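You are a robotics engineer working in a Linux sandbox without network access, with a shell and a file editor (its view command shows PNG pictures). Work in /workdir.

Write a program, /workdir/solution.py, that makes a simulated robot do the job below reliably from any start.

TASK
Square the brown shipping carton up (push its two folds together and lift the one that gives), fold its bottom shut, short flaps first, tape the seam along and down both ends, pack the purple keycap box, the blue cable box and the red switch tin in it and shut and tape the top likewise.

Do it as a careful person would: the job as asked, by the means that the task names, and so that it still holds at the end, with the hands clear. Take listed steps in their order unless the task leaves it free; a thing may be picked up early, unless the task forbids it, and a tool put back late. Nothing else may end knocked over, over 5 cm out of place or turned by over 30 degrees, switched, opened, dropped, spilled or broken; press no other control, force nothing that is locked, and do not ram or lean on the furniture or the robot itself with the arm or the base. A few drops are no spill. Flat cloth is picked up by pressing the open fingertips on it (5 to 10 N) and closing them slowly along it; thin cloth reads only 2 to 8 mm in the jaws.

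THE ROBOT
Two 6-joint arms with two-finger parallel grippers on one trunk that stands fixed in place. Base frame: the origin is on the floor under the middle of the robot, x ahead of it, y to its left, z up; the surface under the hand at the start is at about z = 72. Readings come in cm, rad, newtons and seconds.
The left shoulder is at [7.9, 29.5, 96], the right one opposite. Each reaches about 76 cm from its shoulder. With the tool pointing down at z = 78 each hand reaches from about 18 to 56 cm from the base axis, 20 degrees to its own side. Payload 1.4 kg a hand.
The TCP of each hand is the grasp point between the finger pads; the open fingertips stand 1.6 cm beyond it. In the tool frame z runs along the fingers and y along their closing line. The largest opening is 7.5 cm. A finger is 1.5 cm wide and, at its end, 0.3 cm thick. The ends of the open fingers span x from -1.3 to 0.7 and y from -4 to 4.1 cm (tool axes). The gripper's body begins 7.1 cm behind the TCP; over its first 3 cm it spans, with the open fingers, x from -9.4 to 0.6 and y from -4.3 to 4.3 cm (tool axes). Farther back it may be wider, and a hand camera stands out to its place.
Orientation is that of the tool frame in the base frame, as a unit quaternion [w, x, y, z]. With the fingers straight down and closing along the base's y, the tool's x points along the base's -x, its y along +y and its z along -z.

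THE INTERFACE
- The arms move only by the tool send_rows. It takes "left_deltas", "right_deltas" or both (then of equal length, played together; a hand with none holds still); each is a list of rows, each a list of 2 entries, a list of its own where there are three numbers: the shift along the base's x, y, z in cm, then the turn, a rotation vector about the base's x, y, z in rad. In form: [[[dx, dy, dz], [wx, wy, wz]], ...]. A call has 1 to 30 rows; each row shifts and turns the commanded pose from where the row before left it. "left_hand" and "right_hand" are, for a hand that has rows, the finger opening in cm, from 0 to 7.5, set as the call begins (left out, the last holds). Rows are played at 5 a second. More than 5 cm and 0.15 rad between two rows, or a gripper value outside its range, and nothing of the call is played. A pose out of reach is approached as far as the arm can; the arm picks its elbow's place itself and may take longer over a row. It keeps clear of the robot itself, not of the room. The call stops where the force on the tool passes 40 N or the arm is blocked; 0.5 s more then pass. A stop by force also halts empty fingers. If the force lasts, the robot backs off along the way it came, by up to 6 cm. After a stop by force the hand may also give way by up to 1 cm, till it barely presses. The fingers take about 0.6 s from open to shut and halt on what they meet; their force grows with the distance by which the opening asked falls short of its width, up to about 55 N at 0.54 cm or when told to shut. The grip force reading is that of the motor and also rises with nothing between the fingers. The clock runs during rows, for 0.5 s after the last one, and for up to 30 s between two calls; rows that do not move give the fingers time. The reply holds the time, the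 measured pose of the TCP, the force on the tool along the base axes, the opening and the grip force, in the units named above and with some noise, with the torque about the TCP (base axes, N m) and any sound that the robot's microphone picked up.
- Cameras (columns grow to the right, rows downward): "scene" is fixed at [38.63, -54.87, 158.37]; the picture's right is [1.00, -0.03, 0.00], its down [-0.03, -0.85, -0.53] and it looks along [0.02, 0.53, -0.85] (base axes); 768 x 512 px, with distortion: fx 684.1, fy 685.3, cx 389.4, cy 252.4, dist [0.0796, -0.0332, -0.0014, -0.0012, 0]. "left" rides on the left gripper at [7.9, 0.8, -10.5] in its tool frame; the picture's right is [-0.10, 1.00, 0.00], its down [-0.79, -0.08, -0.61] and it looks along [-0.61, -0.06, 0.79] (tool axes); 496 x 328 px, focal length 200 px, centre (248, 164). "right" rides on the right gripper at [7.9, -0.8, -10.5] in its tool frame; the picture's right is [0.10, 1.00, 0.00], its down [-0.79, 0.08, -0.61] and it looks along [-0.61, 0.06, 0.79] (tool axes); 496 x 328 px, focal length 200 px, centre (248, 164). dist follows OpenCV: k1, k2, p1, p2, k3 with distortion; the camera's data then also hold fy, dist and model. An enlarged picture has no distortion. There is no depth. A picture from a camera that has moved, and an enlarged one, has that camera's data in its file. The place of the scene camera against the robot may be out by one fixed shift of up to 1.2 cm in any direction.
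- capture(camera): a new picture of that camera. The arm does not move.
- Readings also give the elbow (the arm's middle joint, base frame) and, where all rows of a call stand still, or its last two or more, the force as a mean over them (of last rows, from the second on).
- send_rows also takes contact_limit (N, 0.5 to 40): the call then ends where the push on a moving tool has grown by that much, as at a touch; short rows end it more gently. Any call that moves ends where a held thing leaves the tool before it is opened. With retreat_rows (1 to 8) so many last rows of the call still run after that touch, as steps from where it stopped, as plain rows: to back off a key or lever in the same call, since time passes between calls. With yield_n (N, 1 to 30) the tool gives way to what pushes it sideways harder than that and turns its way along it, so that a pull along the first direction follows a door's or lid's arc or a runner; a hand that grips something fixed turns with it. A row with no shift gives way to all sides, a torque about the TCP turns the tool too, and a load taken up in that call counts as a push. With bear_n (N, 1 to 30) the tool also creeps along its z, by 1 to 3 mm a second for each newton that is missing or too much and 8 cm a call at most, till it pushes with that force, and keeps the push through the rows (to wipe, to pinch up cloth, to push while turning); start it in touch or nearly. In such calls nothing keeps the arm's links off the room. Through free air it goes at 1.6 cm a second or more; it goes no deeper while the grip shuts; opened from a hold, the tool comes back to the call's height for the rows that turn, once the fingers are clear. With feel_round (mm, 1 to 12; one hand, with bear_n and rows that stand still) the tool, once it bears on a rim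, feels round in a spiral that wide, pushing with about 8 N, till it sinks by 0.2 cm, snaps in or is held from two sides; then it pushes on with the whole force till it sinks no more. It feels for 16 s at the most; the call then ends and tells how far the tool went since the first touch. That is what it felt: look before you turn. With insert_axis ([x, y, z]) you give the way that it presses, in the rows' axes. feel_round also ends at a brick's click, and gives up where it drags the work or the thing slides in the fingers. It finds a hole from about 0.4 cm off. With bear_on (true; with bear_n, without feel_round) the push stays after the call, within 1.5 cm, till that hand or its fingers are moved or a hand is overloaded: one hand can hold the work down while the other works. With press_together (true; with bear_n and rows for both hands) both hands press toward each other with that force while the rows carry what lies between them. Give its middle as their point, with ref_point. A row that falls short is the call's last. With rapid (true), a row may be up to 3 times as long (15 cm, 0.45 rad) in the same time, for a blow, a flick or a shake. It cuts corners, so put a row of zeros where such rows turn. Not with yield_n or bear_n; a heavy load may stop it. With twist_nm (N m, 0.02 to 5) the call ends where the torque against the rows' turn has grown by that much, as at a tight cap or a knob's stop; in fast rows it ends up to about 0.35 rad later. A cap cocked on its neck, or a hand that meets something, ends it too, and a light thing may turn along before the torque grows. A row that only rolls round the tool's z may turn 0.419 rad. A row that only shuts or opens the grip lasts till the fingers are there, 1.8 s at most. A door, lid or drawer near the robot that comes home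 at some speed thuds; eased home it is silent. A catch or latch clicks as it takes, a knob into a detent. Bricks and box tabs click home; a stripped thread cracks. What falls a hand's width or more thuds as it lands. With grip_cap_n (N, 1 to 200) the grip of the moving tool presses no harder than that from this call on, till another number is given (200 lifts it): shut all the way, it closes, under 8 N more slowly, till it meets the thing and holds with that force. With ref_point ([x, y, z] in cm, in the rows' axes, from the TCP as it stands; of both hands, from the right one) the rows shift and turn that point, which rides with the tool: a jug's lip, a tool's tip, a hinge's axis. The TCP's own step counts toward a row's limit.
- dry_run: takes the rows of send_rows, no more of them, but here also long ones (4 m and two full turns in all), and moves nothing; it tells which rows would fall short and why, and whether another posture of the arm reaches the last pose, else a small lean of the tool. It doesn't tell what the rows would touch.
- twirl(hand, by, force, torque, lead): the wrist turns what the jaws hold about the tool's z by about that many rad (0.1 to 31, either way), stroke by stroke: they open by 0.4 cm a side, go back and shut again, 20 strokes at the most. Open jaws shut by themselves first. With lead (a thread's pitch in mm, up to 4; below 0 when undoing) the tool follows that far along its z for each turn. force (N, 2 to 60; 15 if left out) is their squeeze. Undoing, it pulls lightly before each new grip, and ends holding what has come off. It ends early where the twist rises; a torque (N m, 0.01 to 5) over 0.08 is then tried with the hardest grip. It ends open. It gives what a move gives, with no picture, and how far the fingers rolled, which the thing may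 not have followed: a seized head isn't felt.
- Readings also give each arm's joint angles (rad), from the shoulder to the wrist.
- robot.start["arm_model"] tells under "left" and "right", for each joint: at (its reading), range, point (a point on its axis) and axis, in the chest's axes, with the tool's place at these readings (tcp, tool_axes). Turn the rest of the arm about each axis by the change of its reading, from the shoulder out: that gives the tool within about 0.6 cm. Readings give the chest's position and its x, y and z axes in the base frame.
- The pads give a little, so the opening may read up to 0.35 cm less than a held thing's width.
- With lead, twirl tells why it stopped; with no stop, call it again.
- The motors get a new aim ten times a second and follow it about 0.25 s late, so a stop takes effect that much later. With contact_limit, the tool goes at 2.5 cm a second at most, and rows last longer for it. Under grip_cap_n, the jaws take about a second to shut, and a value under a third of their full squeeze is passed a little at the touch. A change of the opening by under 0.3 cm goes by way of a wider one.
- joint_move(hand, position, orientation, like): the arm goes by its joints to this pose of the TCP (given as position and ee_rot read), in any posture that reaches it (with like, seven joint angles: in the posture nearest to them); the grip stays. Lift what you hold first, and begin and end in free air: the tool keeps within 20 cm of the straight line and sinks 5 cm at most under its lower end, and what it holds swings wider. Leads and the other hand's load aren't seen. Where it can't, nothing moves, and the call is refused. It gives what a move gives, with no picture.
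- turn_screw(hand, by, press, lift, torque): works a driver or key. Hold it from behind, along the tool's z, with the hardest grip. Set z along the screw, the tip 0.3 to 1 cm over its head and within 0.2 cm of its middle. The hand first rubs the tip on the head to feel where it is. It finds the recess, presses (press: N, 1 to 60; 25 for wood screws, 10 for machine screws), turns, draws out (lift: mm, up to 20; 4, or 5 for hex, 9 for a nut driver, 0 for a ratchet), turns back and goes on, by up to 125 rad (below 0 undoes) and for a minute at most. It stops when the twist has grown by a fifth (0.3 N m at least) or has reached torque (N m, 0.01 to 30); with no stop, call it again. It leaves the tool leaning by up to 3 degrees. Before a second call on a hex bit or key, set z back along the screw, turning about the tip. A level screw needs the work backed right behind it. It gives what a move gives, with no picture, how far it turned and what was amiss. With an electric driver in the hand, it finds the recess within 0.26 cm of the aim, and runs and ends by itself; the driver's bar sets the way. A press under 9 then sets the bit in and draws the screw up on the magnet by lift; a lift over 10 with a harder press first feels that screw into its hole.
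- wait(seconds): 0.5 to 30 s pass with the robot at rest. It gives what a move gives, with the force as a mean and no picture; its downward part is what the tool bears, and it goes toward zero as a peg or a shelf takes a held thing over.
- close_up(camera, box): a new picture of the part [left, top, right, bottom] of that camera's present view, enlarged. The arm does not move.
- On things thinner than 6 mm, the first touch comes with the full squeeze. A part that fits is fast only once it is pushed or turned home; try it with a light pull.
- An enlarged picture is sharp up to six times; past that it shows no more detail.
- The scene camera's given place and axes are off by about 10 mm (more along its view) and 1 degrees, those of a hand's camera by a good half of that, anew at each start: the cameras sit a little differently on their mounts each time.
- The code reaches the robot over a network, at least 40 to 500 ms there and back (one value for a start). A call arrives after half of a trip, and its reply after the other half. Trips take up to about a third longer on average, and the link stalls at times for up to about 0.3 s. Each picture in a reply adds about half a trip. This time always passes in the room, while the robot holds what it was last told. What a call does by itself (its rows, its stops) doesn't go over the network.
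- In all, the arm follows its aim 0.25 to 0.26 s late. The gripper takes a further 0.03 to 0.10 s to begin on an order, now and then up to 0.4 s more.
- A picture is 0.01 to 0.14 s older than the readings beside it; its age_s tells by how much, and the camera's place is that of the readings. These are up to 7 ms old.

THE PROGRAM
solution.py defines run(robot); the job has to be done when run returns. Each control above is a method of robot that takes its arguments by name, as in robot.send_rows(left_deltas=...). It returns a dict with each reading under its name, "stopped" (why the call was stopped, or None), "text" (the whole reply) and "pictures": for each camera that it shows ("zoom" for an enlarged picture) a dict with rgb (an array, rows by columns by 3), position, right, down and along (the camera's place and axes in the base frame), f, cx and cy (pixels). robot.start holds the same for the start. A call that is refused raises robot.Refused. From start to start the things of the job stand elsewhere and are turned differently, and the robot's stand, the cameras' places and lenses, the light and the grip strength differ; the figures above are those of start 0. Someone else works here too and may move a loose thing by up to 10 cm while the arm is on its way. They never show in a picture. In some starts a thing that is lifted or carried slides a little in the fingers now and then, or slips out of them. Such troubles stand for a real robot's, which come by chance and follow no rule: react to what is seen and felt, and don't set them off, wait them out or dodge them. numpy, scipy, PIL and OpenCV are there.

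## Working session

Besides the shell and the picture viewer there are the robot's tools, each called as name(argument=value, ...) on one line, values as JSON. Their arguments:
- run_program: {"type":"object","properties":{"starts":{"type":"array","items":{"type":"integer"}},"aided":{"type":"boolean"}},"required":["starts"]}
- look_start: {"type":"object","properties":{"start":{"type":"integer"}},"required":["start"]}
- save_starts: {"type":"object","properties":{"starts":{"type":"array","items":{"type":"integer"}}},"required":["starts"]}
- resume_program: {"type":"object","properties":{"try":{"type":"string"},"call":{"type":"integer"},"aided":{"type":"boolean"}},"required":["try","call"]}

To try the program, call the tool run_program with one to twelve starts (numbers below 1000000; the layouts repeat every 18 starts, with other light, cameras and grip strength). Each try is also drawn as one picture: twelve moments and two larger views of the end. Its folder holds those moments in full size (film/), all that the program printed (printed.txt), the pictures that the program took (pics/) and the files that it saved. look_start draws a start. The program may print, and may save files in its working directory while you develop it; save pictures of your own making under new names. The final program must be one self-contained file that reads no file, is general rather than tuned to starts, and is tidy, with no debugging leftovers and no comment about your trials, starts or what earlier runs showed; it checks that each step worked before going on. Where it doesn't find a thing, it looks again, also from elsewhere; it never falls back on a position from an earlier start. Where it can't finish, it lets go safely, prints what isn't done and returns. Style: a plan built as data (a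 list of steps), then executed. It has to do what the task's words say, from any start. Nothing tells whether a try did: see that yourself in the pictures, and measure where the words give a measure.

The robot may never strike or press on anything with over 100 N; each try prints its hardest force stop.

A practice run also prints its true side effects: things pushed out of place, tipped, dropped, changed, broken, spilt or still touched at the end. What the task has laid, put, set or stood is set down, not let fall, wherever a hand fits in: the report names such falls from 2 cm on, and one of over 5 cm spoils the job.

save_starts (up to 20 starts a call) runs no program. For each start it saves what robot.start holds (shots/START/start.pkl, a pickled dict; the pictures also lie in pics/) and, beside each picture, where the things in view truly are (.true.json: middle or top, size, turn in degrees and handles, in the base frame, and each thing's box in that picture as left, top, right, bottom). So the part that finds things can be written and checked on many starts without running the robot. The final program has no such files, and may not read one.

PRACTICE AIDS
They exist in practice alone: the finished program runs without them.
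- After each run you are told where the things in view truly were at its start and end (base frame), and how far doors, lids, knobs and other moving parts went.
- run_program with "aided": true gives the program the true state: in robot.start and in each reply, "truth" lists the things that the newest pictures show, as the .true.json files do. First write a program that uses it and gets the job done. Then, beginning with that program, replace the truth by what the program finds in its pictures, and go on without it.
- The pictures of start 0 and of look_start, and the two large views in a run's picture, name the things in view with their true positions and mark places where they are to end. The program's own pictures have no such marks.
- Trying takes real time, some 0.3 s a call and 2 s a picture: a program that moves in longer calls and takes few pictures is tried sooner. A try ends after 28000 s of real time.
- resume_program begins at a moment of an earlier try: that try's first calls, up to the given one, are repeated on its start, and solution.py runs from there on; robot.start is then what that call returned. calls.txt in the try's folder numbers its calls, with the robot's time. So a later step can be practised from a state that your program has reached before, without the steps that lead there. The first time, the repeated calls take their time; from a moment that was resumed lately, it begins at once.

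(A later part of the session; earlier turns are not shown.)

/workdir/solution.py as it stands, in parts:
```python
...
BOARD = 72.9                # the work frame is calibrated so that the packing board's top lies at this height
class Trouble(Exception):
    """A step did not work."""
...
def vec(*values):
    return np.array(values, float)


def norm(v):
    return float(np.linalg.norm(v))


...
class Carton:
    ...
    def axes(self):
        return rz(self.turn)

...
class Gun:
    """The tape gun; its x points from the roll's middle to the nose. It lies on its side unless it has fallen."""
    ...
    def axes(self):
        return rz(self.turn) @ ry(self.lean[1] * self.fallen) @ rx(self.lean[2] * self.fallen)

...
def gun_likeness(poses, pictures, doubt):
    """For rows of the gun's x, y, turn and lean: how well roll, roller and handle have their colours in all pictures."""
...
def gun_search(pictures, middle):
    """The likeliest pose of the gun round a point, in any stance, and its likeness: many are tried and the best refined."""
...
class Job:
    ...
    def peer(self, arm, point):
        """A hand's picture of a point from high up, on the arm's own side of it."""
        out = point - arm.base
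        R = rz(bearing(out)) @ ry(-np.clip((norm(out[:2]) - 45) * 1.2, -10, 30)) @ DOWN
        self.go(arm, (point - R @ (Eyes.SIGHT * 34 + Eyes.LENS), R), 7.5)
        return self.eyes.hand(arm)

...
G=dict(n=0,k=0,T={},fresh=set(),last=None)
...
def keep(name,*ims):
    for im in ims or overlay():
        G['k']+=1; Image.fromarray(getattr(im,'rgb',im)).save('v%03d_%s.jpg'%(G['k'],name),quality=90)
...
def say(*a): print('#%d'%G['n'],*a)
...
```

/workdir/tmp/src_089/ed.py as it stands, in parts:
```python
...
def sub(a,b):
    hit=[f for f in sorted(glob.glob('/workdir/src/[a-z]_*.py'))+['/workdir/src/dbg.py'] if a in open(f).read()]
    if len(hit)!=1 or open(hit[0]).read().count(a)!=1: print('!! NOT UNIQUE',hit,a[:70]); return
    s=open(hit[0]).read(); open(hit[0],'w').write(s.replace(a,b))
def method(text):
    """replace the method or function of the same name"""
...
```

```bash
cd /workdir && cp tmp/solution_094.py solution.py && md5sum solution.py && cd src && grep -n "def find_fallen_gun" -A62 f_see.py && grep -n "def fallen_hold" -B2 -A130 h_gun.py
```

```text
2199d1c6993588d48e4a65c62e72c81c  solution.py
82:    def find_fallen_gun(self):
83-        """Locate the gun in whatever stance a fall has left it. Gives how far it had moved."""
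84-        gun, last, found = self.gun, self.gun.centre, []
85-        if gun.lean.any() and gun_likeness(vec((gun.x, gun.y, gun.turn, *gun.lean)), self.pictures(last, 60), .01)[0] > .25:
86-            return 0
87-        for middle in vec(48, last[1] + 2, BOARD), vec(42, last[1] + 22, BOARD):
88-            pictures = [self.peer(self.right, middle + shift) for shift in (-Y * 14, -X * 10, Y * 14)]
89-            x = gun_search(pictures, middle)[0]
90-            pictures += [self.peer(self.right, vec(min(x[0], 56), x[1] + aside, BOARD + 3)) for aside in (5, -10)]
91-            found.append((*gun_search(pictures, middle), pictures))
92-            x, likeness, self.gun_views = max(found, key=lambda finding: finding[1])
93-            say('fallen', x, '%.2f' % likeness, G['T'].get('red tape gun', {}).get('centre')); keep('fallen', pictures[-1])
94-            if likeness > .42:
95-                break
96-        if likeness < .28:
97-            raise Trouble('the tape gun is not to be seen')
98-        self.gun = gun = Gun(*x[:3], x[3:], True)
99-        gun.fallen = gun.axes[2, 2] < .97
100-        return norm(gun.centre - last)
101-
102-    def see_gun_closely(self):
103-        """Refine the fallen gun's pose with a picture from the hand that hovers over it."""
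104-        x = gun_search(self.gun_views + [self.eyes.hand(self.right)] * 3, self.gun.centre)[0]
105-        seen = Gun(*x[:2], self.gun.turn + wrap(x[2] - self.gun.turn), x[3:], True)
106-        say('closely', x)
107-        if norm(seen.centre - self.gun.centre) < 5 and np.abs(seen.axes - self.gun.axes).max() < .5:
108-            self.gun = seen
109-
110-    def survey(self):
111-        """Find the gun, the things to pack and the bare table left of the work."""
112-        self.find(self.gun)
113-        self.go(self.right, self.right.away)
114-        middle = vec(*self.board[:2], BOARD) + Y * 30
115-        pictures = [self.eyes.scene(middle, 80)] + [self.peer(self.left, at) for at in (SHELF, SHELF + X * 14, middle + X * 8)]
116-        for item in self.items.values():
117-            if not self.spot(item, pictures, middle, 32):
118-                self.find(item)
119-        self.bare = cv2.medianBlur(plan_view(pictures, 'bare', SHELF, 30, BOARD - .5), 5)
120-        keep('survey', *pictures)
121-
122-    @staticmethod
123-    def silhouette_search(carton, picture):
124-        """The place and turn, far round the last known ones, at which a carton best covers the brown in a picture."""
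125-        brown = cv2.resize((picture.tones['card'] - .5) * picture.free, None, fx=.2, fy=.2, interpolation=cv2.INTER_AREA)
126-        origin = vec(carton.x, carton.y, 0)
127-        corners = carton.corners() - origin
128-
129-        def cover(change):
130-            mask = np.zeros_like(brown)
131-            pixels = picture.project(corners @ rz(change[2]).T + origin + (*change[:2], 0)) / 5
132-            cv2.fillConvexPoly(mask, cv2.convexHull(np.rint(pixels).astype('int32')), 1)
133-            return (mask * brown).sum()
134-        return max(np.mgrid[-14:15:2, -14:15:2, -36:37:12].reshape(3, -1).T, key=cover) + carton.place
135-
136-    def fit_carton(self, carton, place, pictures, flaps, corner):
137-        """Fit a carton near a place to pictures, with so much doubt about the angles of flaps and corner."""
138-        def shaped(x):
139-            return replace(carton, x=x[0], y=x[1], turn=x[2], corner=x[3], flaps=x[4:8], lean=x[8:])
140-        flaps = np.broadcast_to(flaps, 4) * (carton.stance != 'lying') + .5
141-        fit = self.eyes.locate(lambda x: shaped(x).boxes(), np.r_[place, carton.corner, carton.flaps, 0, 0, 0],
142-                               np.r_[1.2, 1.2, 5, corner, flaps, .15, .3, .3], pictures)
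143-        DEBUG_CARTON(shaped(fit.x), fit, pictures)
144-        return shaped(fit.x), fit
76-        body.move({arm: (p + Z * 10, R)})
77-
78:    def fallen_hold(self, gun, target):
79-        """The best hold on the handle to lay a fallen gun at a target, and how easy it is."""
80-        table = self.obstacles(BOARD - 1, Gun.name)
81-        holds = [ry(lean) @ rz(flip) @ DOWN for flip in (0, 180) for lean in (0, -10, -20, 15, 30)]
82-        eases = [self.ease(self.right, [self.gun_grasp(gun, hold), self.gun_grasp(target, hold)], table, 6) for hold in holds]
83-        return holds[np.argmax(eases)], max(eases)
84-
85-    def tow_gun(self, target):
86-        """Take a gun that stands on its edge by its top and pull it round, so that its handle comes within reach."""
87-        arm, body = self.right, self.body
88-
89-        def grasp(gun, pitch, flip, short=0):
90-            top = max(gun.axes @ (Gun.ROLLER + (-.4, .4, -.2)), Z * 4, key=lambda point: point[2])
91-            R = rz(bearing(gun.axes[:, 2]) + flip) @ ry(pitch) @ DOWN
92-            return gun.centre + top - R[:, 2] * short, R
93-
94-        def way(turn, *hold):
95-            places = np.linspace((self.gun.x, self.gun.y, self.gun.turn), (47, target.y + 6, self.gun.turn + turn), 7)
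96-            return [grasp(Gun(*place, self.gun.lean + (.6, 0, 0), True), *hold) for place in places]
97-        eases = {turn: self.fallen_hold(replace(self.gun, x=47, y=target.y + 6, turn=self.gun.turn + turn), target)[1]
98-                 for turn in range(-140, 141, 20)}
99-        table = self.obstacles(BOARD - 1, Gun.name)
100-
101-        def merit(plan):
102-            turn, *hold = plan
103-            poses = way(*plan)[::2] + [grasp(self.gun, *hold, 8)]
104-            roll = box_gap(arm.balls(arm.joints(poses[0]), 7.5), stack([(self.gun.centre, self.gun.axes, (5, 5, 1.5))]))
105-            return min(1.5, roll, eases[turn - 20], eases[turn + 20], self.ease(arm, poses, table, 7.5)) - abs(turn) / 200
106-        turn, *hold = max(((turn, pitch, flip) for turn in range(-120, 121, 20) for pitch in (0, -15, 15, -30, 30, -45, 45)
107-                           for flip in (90, -90)), key=merit)
108-        if merit((turn, *hold)) < -1.5:
109-            raise Trouble('the tape gun stands out of reach')
110-        self.go(arm, grasp(self.gun, *hold, 8), 7.5)
111-        self.see_gun_closely()
112-        say('tow', turn, hold, '%.1f' % merit((turn, *hold)), truth()); keep('tow', self.eyes.hand(arm))
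113-        body.move({arm: grasp(self.gun, *hold, 4)}, step=2)
114-        body.settle(arm)
115-        body.move({arm: grasp(self.gun, *hold)}, step=.8)
116-        body.shut(arm)
117-        say('tow gap', arm.gap); keep('tow', self.eyes.hand(arm))
118-        if arm.gap > 2:
119-            body.move({arm: way(turn, *hold)}, step=1, turn=3)
120-        keep('tow', self.eyes.hand(arm))
121-        body.grip(arm, 7.5)
122-        body.move({arm: arm.by(arm.pose[1][:, 2] * -8)}, step=2)
123-        self.gun = Gun(47, target.y + 6, 0, fallen=True)
124-        self.find(self.gun)
125-
126-    def move_gun(self, target):
127-        """Move and turn the lying gun to another place."""
128-        arm = self.right
129-
130-        def way(hold):
131-            if self.gun.fallen:
132-                return [self.gun_grasp(self.gun, hold), self.gun_grasp(target, hold)]
133-            start = self.gun.x, self.gun.y, target.turn + wrap(self.gun.turn - target.turn)
134-            places = np.linspace(start, (target.x, target.y, target.turn), 8)
135-            return [self.gun_grasp(Gun(*place, vec(2.5, 0, 0)), hold) for place in places]
136-        if abs(self.gun.axes[2, 2]) < .5 and self.fallen_hold(self.gun, target)[1] < -1:
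137-            self.tow_gun(target)
138-        if self.gun.fallen:
139-            hold, ease = self.fallen_hold(self.gun, target)
140-            if ease < -1 or self.gun.axes[2, 2] < -.6:
141-                raise Trouble('the tape gun has fallen so that it cannot be taken')
142-        else:
143-            holds = [ry(lean) @ rz(flip) @ DOWN for flip in (0, 180) for lean in (0, -10, -20, 15)]
144-            hold = max(holds, key=lambda hold: min(.15, *map(arm.margin, way(hold))))
145-        self.grasp_gun(hold)
146-        free = all(box_gap(arm.balls(arm.joints(pose)), stack(self.carton.boxes())) > 0 for pose in way(hold))
147-        self.body.move({arm: way(hold) if free and not self.gun.fallen else arm.by(Z * 8)})
148-        self.gun = replace(target)
149-        self.put_gun()
150-        self.find(self.gun)
151-        say('gun', free, self.gun.centre - target.centre, self.gun.turn - target.turn)
152-        if not self.gun.near(target, 3, 12):
153-            raise Trouble('the tape gun did not go where it should')
154-
155-    def have_gun_at(self, target, distance, angle):
156-        self.find(self.gun)
157-        if not self.gun.near(target, distance, angle):
158-            self.move_gun(target)
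159-
160-    def turn_gun(self):
161-        """Have the gun lie aside, turned so that the hand can take it with the camera toward its nose."""
162-        home = self.gun_home = self.gun_home or replace(self.gun)
163-        options = [Gun(np.clip(home.x, 38, 43), home.y - 5, turn) for turn in range(45, 100, 5)]
164-        ready = max(options, key=lambda gun: min(.2, self.right.margin(self.gun_grasp(gun, TAPING_HOLD))))
165-        self.have_gun_at(ready, 4.5, 16)
166-
167-    def return_gun(self):
168-        if self.gun_home:
169-            self.have_gun_at(self.gun_home, 3, 12)
170-
```

```bash
cd /workdir/src && cat m_plan.py && cat final.sh && cat ed.py
```

```text
    # ---- after a step has failed

    def let_go(self):
        """Take the push off both hands, back them out of the work and lay down what they hold."""
        body = self.body
        with suppress(Trouble):
            body.move({arm: arm.pose for arm in body.arms})
        for arm in body.arms:
            if arm.gap < 1.2:
                arm.load = None
            if self.body.room(arm, arm.q, self.obstacles()) < 2:
                if arm.gap < 3 and not arm.load:
                    body.grip(arm, 4)
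                with suppress(Trouble):
                    body.move({arm: self.way_out(arm)}, step=1.5)
        if self.right.load:
            self.put_gun()
        elif self.gun_hold or self.gun.fallen:
            self.gun, self.gun_hold = Gun(self.gun.x, self.gun.y, self.gun.turn, fallen=True), None
        if self.left.load:
            self.put_down(*self.taken_from)
        self.stand_back()

    def take_stock(self):
        """Look which of the shapes that the step may have left the carton in it has."""
        if self.carton is None:
            return
        above = vec(*self.carton.centre[:2], BOARD + 12)
        pictures = [self.eyes.scene(above, 90), self.peer(self.left, above)]
        self.stand_back()
        fits = [self.fit_carton(shape, self.silhouette_search(shape, pictures[0]), pictures, 10, 8)
                for shape in (self.carton, *self.shapes)]
        seen, fit = max(fits, key=lambda found: found[1].count * found[1].share ** 3)
        if fit.share > .6:
            self.carton = seen

    def way_out(self, arm):
        """Short steps that take a hand ever farther from what is round it."""
        boxes, way = self.obstacles(BOARD), [arm.want]
        shifts = [unit(shift) * 2 for shift in np.mgrid[-1:2, -1:2, 0:2].reshape(3, -1).T if shift.any()]
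        for _ in range(5):
            p, R = way[-1]
            way.append(max(((p + shift, R) for shift in [-R[:, 2] * 2, *shifts]),
                           key=lambda pose: min(self.ease(arm, [pose], boxes, None), 3) - (pose[0] - p) @ R[:, 2] / 3))
        return way[1:]


# ---------------------------------------------------------------- the plan

def closing(side):
    return [(f'bend the left short flap of the {side} in', Job.crease, LEFT_END),
            (f'bend the right short flap of the {side} in', Job.crease, RIGHT_END),
            (f'fold the short flaps of the {side} shut', Job.fold_ends),
            (f'fold the far long flap of the {side}', Job.fold_side, FAR_SIDE),
            (f'fold the near long flap of the {side}', Job.fold_side, NEAR_SIDE),
            (f'tape the {side}', Job.seal)]


PLAN = [('find the flat carton', Job.calibrate),
        ('find the tape gun and the things to pack', Job.survey),
        ('make room on the board', Job.make_room),
        ('lay the tape gun ready', Job.turn_gun),
        ('square the carton up', Job.square),
        ('stand the carton bottom up', Job.stand),
        ('true the corners', Job.carry_by_ends, FOLD_AT),
        *closing('bottom'),
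        ('turn the carton over', Job.turn_over),
        *[(f'pack the {item.name}', Job.pack, item.name) for item in ITEMS],
        *closing('top')]
TIDYING = [('put the tape gun back', Job.return_gun),
           ('take the hands away', Job.stand_back)]


def attempt(job, name, action, *arguments):
    """Do one step, with up to six tries. Tells whether it worked."""
    job.shapes = [job.carton] if job.carton else []
    for _ in range(6):
        try:
            action(job, *arguments)
            return True
        except Exception as trouble:
            print(f'Could not {name}: {trouble}')
            DEBUG_TROUBLE(job)
        for _ in range(3):
            try:
                job.let_go()
                job.take_stock()
                break
            except Exception as trouble:
                print(f'Could not get clear: {trouble}')
    return False


def run(robot):
    job = Job(robot)
    undone = list(dropwhile(lambda step: attempt(job, *step), PLAN))
    undone += [step for step in TIDYING if not attempt(job, *step)]
    print('Not done: ' + '; '.join(name for name, *_ in undone) if undone else 'The carton is packed and taped.')
#!/bin/bash
# builds the clean solution.py
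cd /workdir/src
cat [a-z]_*.py | grep -vE '^\s*(say|keep|st|DEBUG_[A-Z]+)\(' > ../solution.py
python3 -m py_compile ../solution.py
grep -nE '\b(say|keep|st|truth)\(|\bG\[|DEBUG' ../solution.py
python3 ../dev/lint.py; awk 'length>130' ../solution.py | wc -l; wc -l ../solution.py; date +%T
import glob,sys
def sub(a,b):
    hit=[f for f in sorted(glob.glob('/workdir/src/[a-z]_*.py'))+['/workdir/src/dbg.py'] if a in open(f).read()]
    if len(hit)!=1 or open(hit[0]).read().count(a)!=1: print('!! NOT UNIQUE',hit,a[:70]); return
    s=open(hit[0]).read(); open(hit[0],'w').write(s.replace(a,b))
def method(text):
    """replace the method or function of the same name"""
    import re
    text=text.strip('\n'); m=re.match(r'( *)def (\w+)\(',text); ind,name=m.groups()
    pat=re.compile(r'^%sdef %s\(.*?(?=\n+ {0,%d}\S|\n*\Z)'%(ind,name,len(ind)),re.S|re.M)
    hit=[f for f in sorted(glob.glob('/workdir/src/[a-z]_*.py')) if pat.search(open(f).read())]
    if len(hit)!=1 or len(pat.findall(open(hit[0]).read()))!=1: print('!! NOT UNIQUE',hit,name); return
    s=open(hit[0]).read(); open(hit[0],'w').write(pat.sub(lambda _:text,s))
```

```bash
cd /workdir && grep -n "def find_fallen_gun" -A18 tmp/solution_094.py; ls runs | tail -22; cat dev/checks.py; ls runs/094*137* | head; grep -h "fallen\|closely" runs/096*/printed.txt | cut -c1-150 | head -60
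```

```text
1181:    def find_fallen_gun(self):
1182-        """Locate the gun in whatever stance a fall has left it. Gives how far it had moved."""
1183-        gun, last = self.gun, self.gun.centre
1184-        if gun.lean.any() and gun_likeness(vec((gun.x, gun.y, gun.turn, *gun.lean)), self.pictures(last, 60), .01)[0] > .3:
1185-            return 0
1186-        for middle in vec(48, last[1] + 2, BOARD), vec(42, last[1] + 22, BOARD):
1187-            pictures = [self.peer(self.right, middle + shift) for shift in (-Y * 14, -X * 10, Y * 14)]
1188-            x = gun_search(pictures, middle)[0]
1189-            pictures += [self.peer(self.right, vec(min(x[0], 56), x[1] + aside, BOARD + 3)) for aside in (5, -10)]
1190-            x, likeness = gun_search(pictures, middle)
1191-            if likeness > .42:
1192-                self.gun = gun = Gun(*x[:3], x[3:], True)
1193-                gun.fallen = gun.axes[2, 2] < .97
1194-                return norm(gun.centre - last)
1195-        raise Trouble('the tape gun is not to be seen')
1196-
1197-    def survey(self):
1198-        """Find the gun, the things to pack and the bare table left of the work."""
1199-        self.find(self.gun)
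092_start134
092_start135
093_start127
094_start136
094_start137
094_start138
094_start139
094_start140
094_start141
094_start142
094_start143
094_start144
094_start145
094_start146
094_start147
096_start254
096_start262
096_start264
096_start265
096_start269
096_start272
096_start280
import sys,glob,json,os,numpy as np
from PIL import Image,ImageDraw
run=sys.argv[1]; mode=sys.argv[2]
def pics(d,cam,ok):
    out=[]
    for f in sorted(glob.glob(d+'/pics/*_%s.json'%cam),key=lambda f:int(os.path.basename(f).split('_')[0])):
        j=json.load(open(f)); n=int(os.path.basename(f).split('_')[0])
        if n>250 and ok(np.array(j['position']),np.array(j['along'])) and not any(os.path.exists(d+'/pics/%03d_zoom.png'%(n-k)) for k in((1,) if cam=='left' else (1,2))): out.append((n,f[:-4]+'png',j))
    return out
rows=[]
for d in sorted(glob.glob('runs/%s_*'%run)):
    L=pics(d,'left',lambda p,a:np.hypot(p[0]-27,p[1]-5)<8 and p[2]<105.5 and a@(.525,-.525,-.669)>.85)
    R=pics(d,'right',lambda p,a:np.hypot(p[0]-53.4,p[1]+39)<8 and a@(0,.816,-.577)>.85)
    if mode=='fail':
        if len(L)>2: rows+=[(d[-3:],p) for p in sorted(L[:-2]+[r for r in R if r[0]<L[-2][0]])]
        continue
    I=pics(d,'left',lambda p,a:p[2]>105.5 and np.hypot(p[0]-28.5,p[1]-8.7)<7 and a[2]<-.6)
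    rows+=[(d[-3:],p) for p in ([l for l in L if l[0]<I[-1][0]][-1],[l for l in R if l[0]<I[-1][0]][-1],I[-1],L[-1],R[-1])]
C,W,H=(4,400,265) if mode=='fail' else (10,200,180)
S=Image.new('RGB',(C*W,-(-len(rows)//C)*H))
for i,(s,(n,f,j)) in enumerate(rows):
    im=Image.open(f).convert('RGB')
    im=(im if mode=='fail' else im.crop((118,10,378,244))).resize((W,H))
    ImageDraw.Draw(im).text((2,2),'%s #%d'%(s,n),fill='yellow'); S.paste(im,(i%C*W,i//C*H))
S.save('tmp/s.png' if mode!='fail' else 'tmp/s2.png')
calls.txt
film
film.png
pics
printed.txt
solution.py
#83 fallen [ 63.8 -24.4 117.9   1.7  -5.4  31.1] 0.50 [66.8, -26.6, 75.8]
drop 0 [ 64. -24. 118.   2.  -5.  31.] T Trouble('the tape gun has fallen so that it cannot be taken')
#85 TROUBLE #85 the tape gun has fallen so that it cannot be taken [('turn_gun', 1575), ('have_gun_at', 1568), ('move_gun', 1551)] T? [ 44.6 -15.8  73
#101 fallen [  63.3  -25.2  133.3    2.8  -20.9 -121.3] 0.49 [66.8, -26.6, 75.8]
#85 fallen [ 57.2 -28.3 204.9   5.3 -31.9 -89.3] 0.55 [68.3, -27.5, 75.8]
drop 0 [ 57. -28. 205.   5. -32. -89.] #87 closely [ 57.5 -28.1 204.4   5.4 -31.6 -99.9]
#106 fallen [ 56.8 -27.7 201.8   5.9 -33.2 -98.6] 0.53 [68.3, -27.5, 75.8]
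towed [ 57. -28. 202.   6. -33. -99.] #110 closely [ 59.6 -31.6 214.2   9.2 -40.1 -23.4]
#129 fallen [ 56.4 -27.4 191.3   6.9 -35.1 -61.1] 0.51 [68.3, -27.5, 75.8]
T Trouble('the tape gun has fallen so that it cannot be taken')
#129 TROUBLE #129 the tape gun has fallen so that it cannot be taken [('turn_gun', 1575), ('have_gun_at', 1568), ('move_gun', 1551)] T [ 44.1 -13.8  7
#145 fallen [ 63.7 -27.  131.    2.7 -23.1 -91.7] 0.48 [68.3, -27.5, 75.8]
#90 fallen [ 57.5 -47.3  87.5   2.7 -22.9 -93.5] 0.60 [56.7, -50.7, 77.7]
#105 fallen [ 57.3 -47.5  88.1   2.4 -22.3 -89.8] 0.62 [56.7, -50.7, 77.7]
#147 fallen [ 56.7 -41.5 105.4   2.5 -17.4 -44.8] 0.60 [58.7, -43.9, 78.3]
#81 fallen [ 60.2 -33.5 117.1   2.5 -22.  -89. ] 0.55 [60.9, -37.4, 77.6]
drop 0 [ 60. -33. 117.   2. -22. -89.] #83 closely [ 58.8 -33.9 120.7   3.1 -23.  -91.4]
#105 fallen [ 75.1 -79.4 323.2   2.3  26.5 -10.5] 0.34 [53.8, -50.9, 75.6]
#115 fallen [ 75.1 -79.4 323.2   2.3  26.5 -10.5] 0.34 [53.8, -50.9, 75.6]
towed [ 75. -79. 323.   2.  26. -10.] #126 fallen [ 50.6 -51.2 161.4  -0.   -4.3   4.3] 0.27 [53.8, -50.9, 75.6]
#136 fallen [ 75.6 -73.2 331.1   2.8  31.  -16.8] 0.32 [53.8, -50.9, 75.6]
T Trouble('the tape gun has fallen so that it cannot be taken')
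#136 TROUBLE #136 the tape gun has fallen so that it cannot be taken [('turn_gun', 1575), ('have_gun_at', 1568), ('move_gun', 1551)] T? [ 38.6 -20.8  
#152 fallen [ 75.5 -80.5 328.5   2.3  26.6  -8.3] 0.31 [53.8, -50.9, 75.6]
#162 fallen [ 75.5 -80.5 328.5   2.3  26.6  -8.3] 0.31 [53.8, -50.9, 75.6]
drop 0 [ 75. -81. 328.   2.  27.  -8.] #173 fallen [ 76.7 -78.6 319.5   1.6  24.5 -15.4] 0.25 [53.8, -50.9, 75.6]
#183 fallen [ 49.9 -51.2 160.3   0.7  -6.    7.8] 0.28 [53.8, -50.9, 75.6]
#81 fallen [ 58.9 -44.1 114.2   2.9 -23.9 -91.4] 0.53 [60.1, -47.2, 77.6]
drop 0 [ 59. -44. 114.   3. -24. -91.] #83 closely [ 58.8 -42.7 113.    2.7 -23.  -89.6]
#102 fallen [ 48.9 -40.5 113.3   3.2 -24.7 -91.2] 0.55 [50.2, -44.0, 77.6]
#129 fallen [ 51.8 -39.4 117.4   3.  -23.7 -95.2] 0.54 [53.0, -42.3, 77.6]
#80 fallen [ 55.  -22.7 121.4   2.6  49.7 -95.9] 0.67 [55.4, -24.7, 82.6]
drop 0 [ 55. -23. 121.   3.  50. -96.] #82 closely [ 55.1 -23.1 123.7   3.   48.5 -95.1]
#101 fallen [ 51.7 -48.3 116.4   2.6 -22.8 -91.9] 0.53 [52.6, -51.4, 77.7]
#144 fallen [ 64.8 -23.9 118.    0.4  -4.4  10.6] 0.53 [66.4, -26.2, 75.8]
#85 fallen [ 63.5 -19.9 111.6   0.2  -3.8   8.9] 0.53 [65.2, -23.0, 75.8]
#127 fallen [ 61.7 -28.3 129.8   2.9 -23.6 -93.6] 0.49 [64.4, -32.5, 77.6]
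drop 1 [ 62. -28. 130.   3. -24. -94.] #129 closely [ 61.2 -28.6 130.9   2.9 -23.8 -90.2]
#150 fallen [ 55.7 -35.2 180.    3.5 -24.6 -77.4] 0.40 [60.8, -34.4, 77.6]
#160 fallen [ 55.7 -35.2 180.    3.5 -24.6 -77.4] 0.40 [60.8, -34.4, 77.6]
towed [ 56. -35. 180.   3. -25. -77.] #164 closely [ 57.6 -33.7 176.7   3.  -23.9 -91.3]
#184 fallen [ 49.3 -38.3 142.9   2.6 -22.5 -93.6] 0.56 [52.1, -40.8, 77.8]
#208 fallen [ 69.8 -70.5 128.8   6.5 -22.2  16.7] 0.18 [8.9, -53.1, 104.6]
#218 fallen [ 49.5   4.8 234.4  11.5 -47.2   2.7] 0.36 [8.9, -53.1, 104.6]
drop 1 [ 50.   5. 234.  12. -47.   3.] #230 fallen [ 46.3   5.8 217.3   9.8 -37.1  13.4] 0.34 [8.9, -53.1, 104.6]
#240 fallen [ 45.5   6.2 224.9   6.  -34.5 -89.4] 0.36 [8.9, -53.1, 104.6]
#242 closely [ 44.5   6.4 221.    5.9 -33.3 -91.2]
#261 fallen [ 80.1 -68.  297.2   2.   13.2 -28.9] 0.26 [8.9, -53.1, 104.6]
#271 fallen [ 48.7   3.9 231.6   8.8 -36.2  -4.2] 0.35 [8.9, -53.1, 104.6]
T Trouble('the tape gun has fallen so that it cannot be taken')
#271 TROUBLE #271 the tape gun has fallen so that it cannot be taken [('turn_gun', 1575), ('have_gun_at', 1568), ('move_gun', 1551)] T? [ 45.2 -12.7  
```

```bash
cd /workdir/src && cat > /tmp/e.py <<'EOF'
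from ed import *
method('''
    def find_fallen_gun(self):
        """Locate the gun in whatever stance a fall has left it. Gives how far it had moved."""
        gun, last, found = self.gun, self.gun.centre, []
        if gun.lean.any() and gun_likeness(vec((gun.x, gun.y, gun.turn, *gun.lean)), self.pictures(last, 60), .01)[0] > .25:
            return 0
        likely = vec(48, last[1] + 2, BOARD)
        for middle in likely, likely + (-6, 20, 0):
            pictures = [self.peer(self.right, middle + shift) for shift in (-Y * 14, -X * 10, Y * 14)]
            x = gun_search(pictures, middle)[0]
            pictures += [self.peer(self.right, vec(min(x[0], 56), x[1] + aside, BOARD + 3)) for aside in (5, -10)]
            x, likeness = gun_search(pictures, middle)
            found.append((likeness + .15 * (norm(x[:2] - likely[:2]) < 24), x, pictures))
            merit, x, self.gun_views = max(found, key=lambda finding: finding[0])
            say('fallen', x, '%.2f' % merit, G['T'].get('red tape gun', {}).get('centre')); keep('fallen', pictures[-1])
            if merit > .57:
                break
        if merit < .42:
            raise Trouble('the tape gun is not to be seen')
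        self.gun = gun = Gun(*x[:3], x[3:], True)
        gun.fallen = gun.axes[2, 2] < .97
        return norm(gun.centre - last)
''')
sub('with up to six tries','with up to eight tries')
sub('''    for _ in range(6):
        try:
            action''','''    for _ in range(8):
        try:
            action''')
EOF
PYTHONPATH=.:$PYTHONPATH python3 /tmp/e.py; ./final.sh; cd ..; cp solution.py tmp/solution_097.py; md5sum solution.py; grep -n "gun_views" solution.py; diff tmp/solution_094.py solution.py | grep -c .; diff tmp/solution_094.py solution.py | grep '^<'; python3 dev/ends.py 094; cat dev/ends.py | head -20
```

```text
unused top: ['OUTER']
attrs stored only: set()
0
2229 ../solution.py
21:45:42
eca6724ddbe96836c48a7b793b908db4  solution.py
993:        self.gun_home = self.gun_views = self.gun_hold = None
1194:            merit, x, self.gun_views = max(found, key=lambda finding: finding[0])
1205:        x = gun_search(self.gun_views + [self.eyes.hand(self.right)] * 3, self.gun.centre)[0]
111
<         self.board = self.carton = self.bare = self.taken_from = self.on_its_way = self.gun_home = self.gun_hold = None
<         gun, last = self.gun, self.gun.centre
<         if gun.lean.any() and gun_likeness(vec((gun.x, gun.y, gun.turn, *gun.lean)), self.pictures(last, 60), .01)[0] > .3:
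<         for middle in vec(48, last[1] + 2, BOARD), vec(42, last[1] + 22, BOARD):
<             if likeness > .42:
<                 self.gun = gun = Gun(*x[:3], x[3:], True)
<                 gun.fallen = gun.axes[2, 2] < .97
<                 return norm(gun.centre - last)
<         raise Trouble('the tape gun is not to be seen')
<         leans = (0, -10, -20, 15, 30) if self.gun.fallen else (0, -10, -20, 15)
<         holds = [ry(lean) @ rz(flip) @ DOWN for flip in (0, 180) for lean in leans]
<         table = self.obstacles(BOARD - 1, Gun.name)
<         hold = max(holds, key=lambda hold: self.ease(arm, way(hold), table, 6) if self.gun.fallen
<                    else min(.15, *map(arm.margin, way(hold))))
<         if self.gun.fallen and (self.gun.axes[2, 2] < -.6 or self.ease(arm, way(hold), table, 6) < -1):
<             raise Trouble('the tape gun has fallen so that it cannot be taken')
<     """Do one step, with up to six tries. Tells whether it worked."""
<     for _ in range(6):
import sys,glob
from PIL import Image, ImageDraw
run=sys.argv[1]
ds=sorted(glob.glob(f'/workdir/runs/{run}_start*'))
W,H=480,320
S=Image.new('RGB',(W*4,H*((len(ds)+3)//4)))
for i,d in enumerate(ds):
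    f=sorted(glob.glob(d+'/film/*'))
    f=[x for x in f if 'end' not in x.split('/')[-1]] or f
    im=Image.open(f[-1]).convert('RGB').resize((W,H))
    ImageDraw.Draw(im).text((4,4),d.split('start')[-1],fill=(255,255,0))
    S.paste(im,((i%4)*W,(i//4)*H))
S.save('/workdir/tmp/s.png')
```

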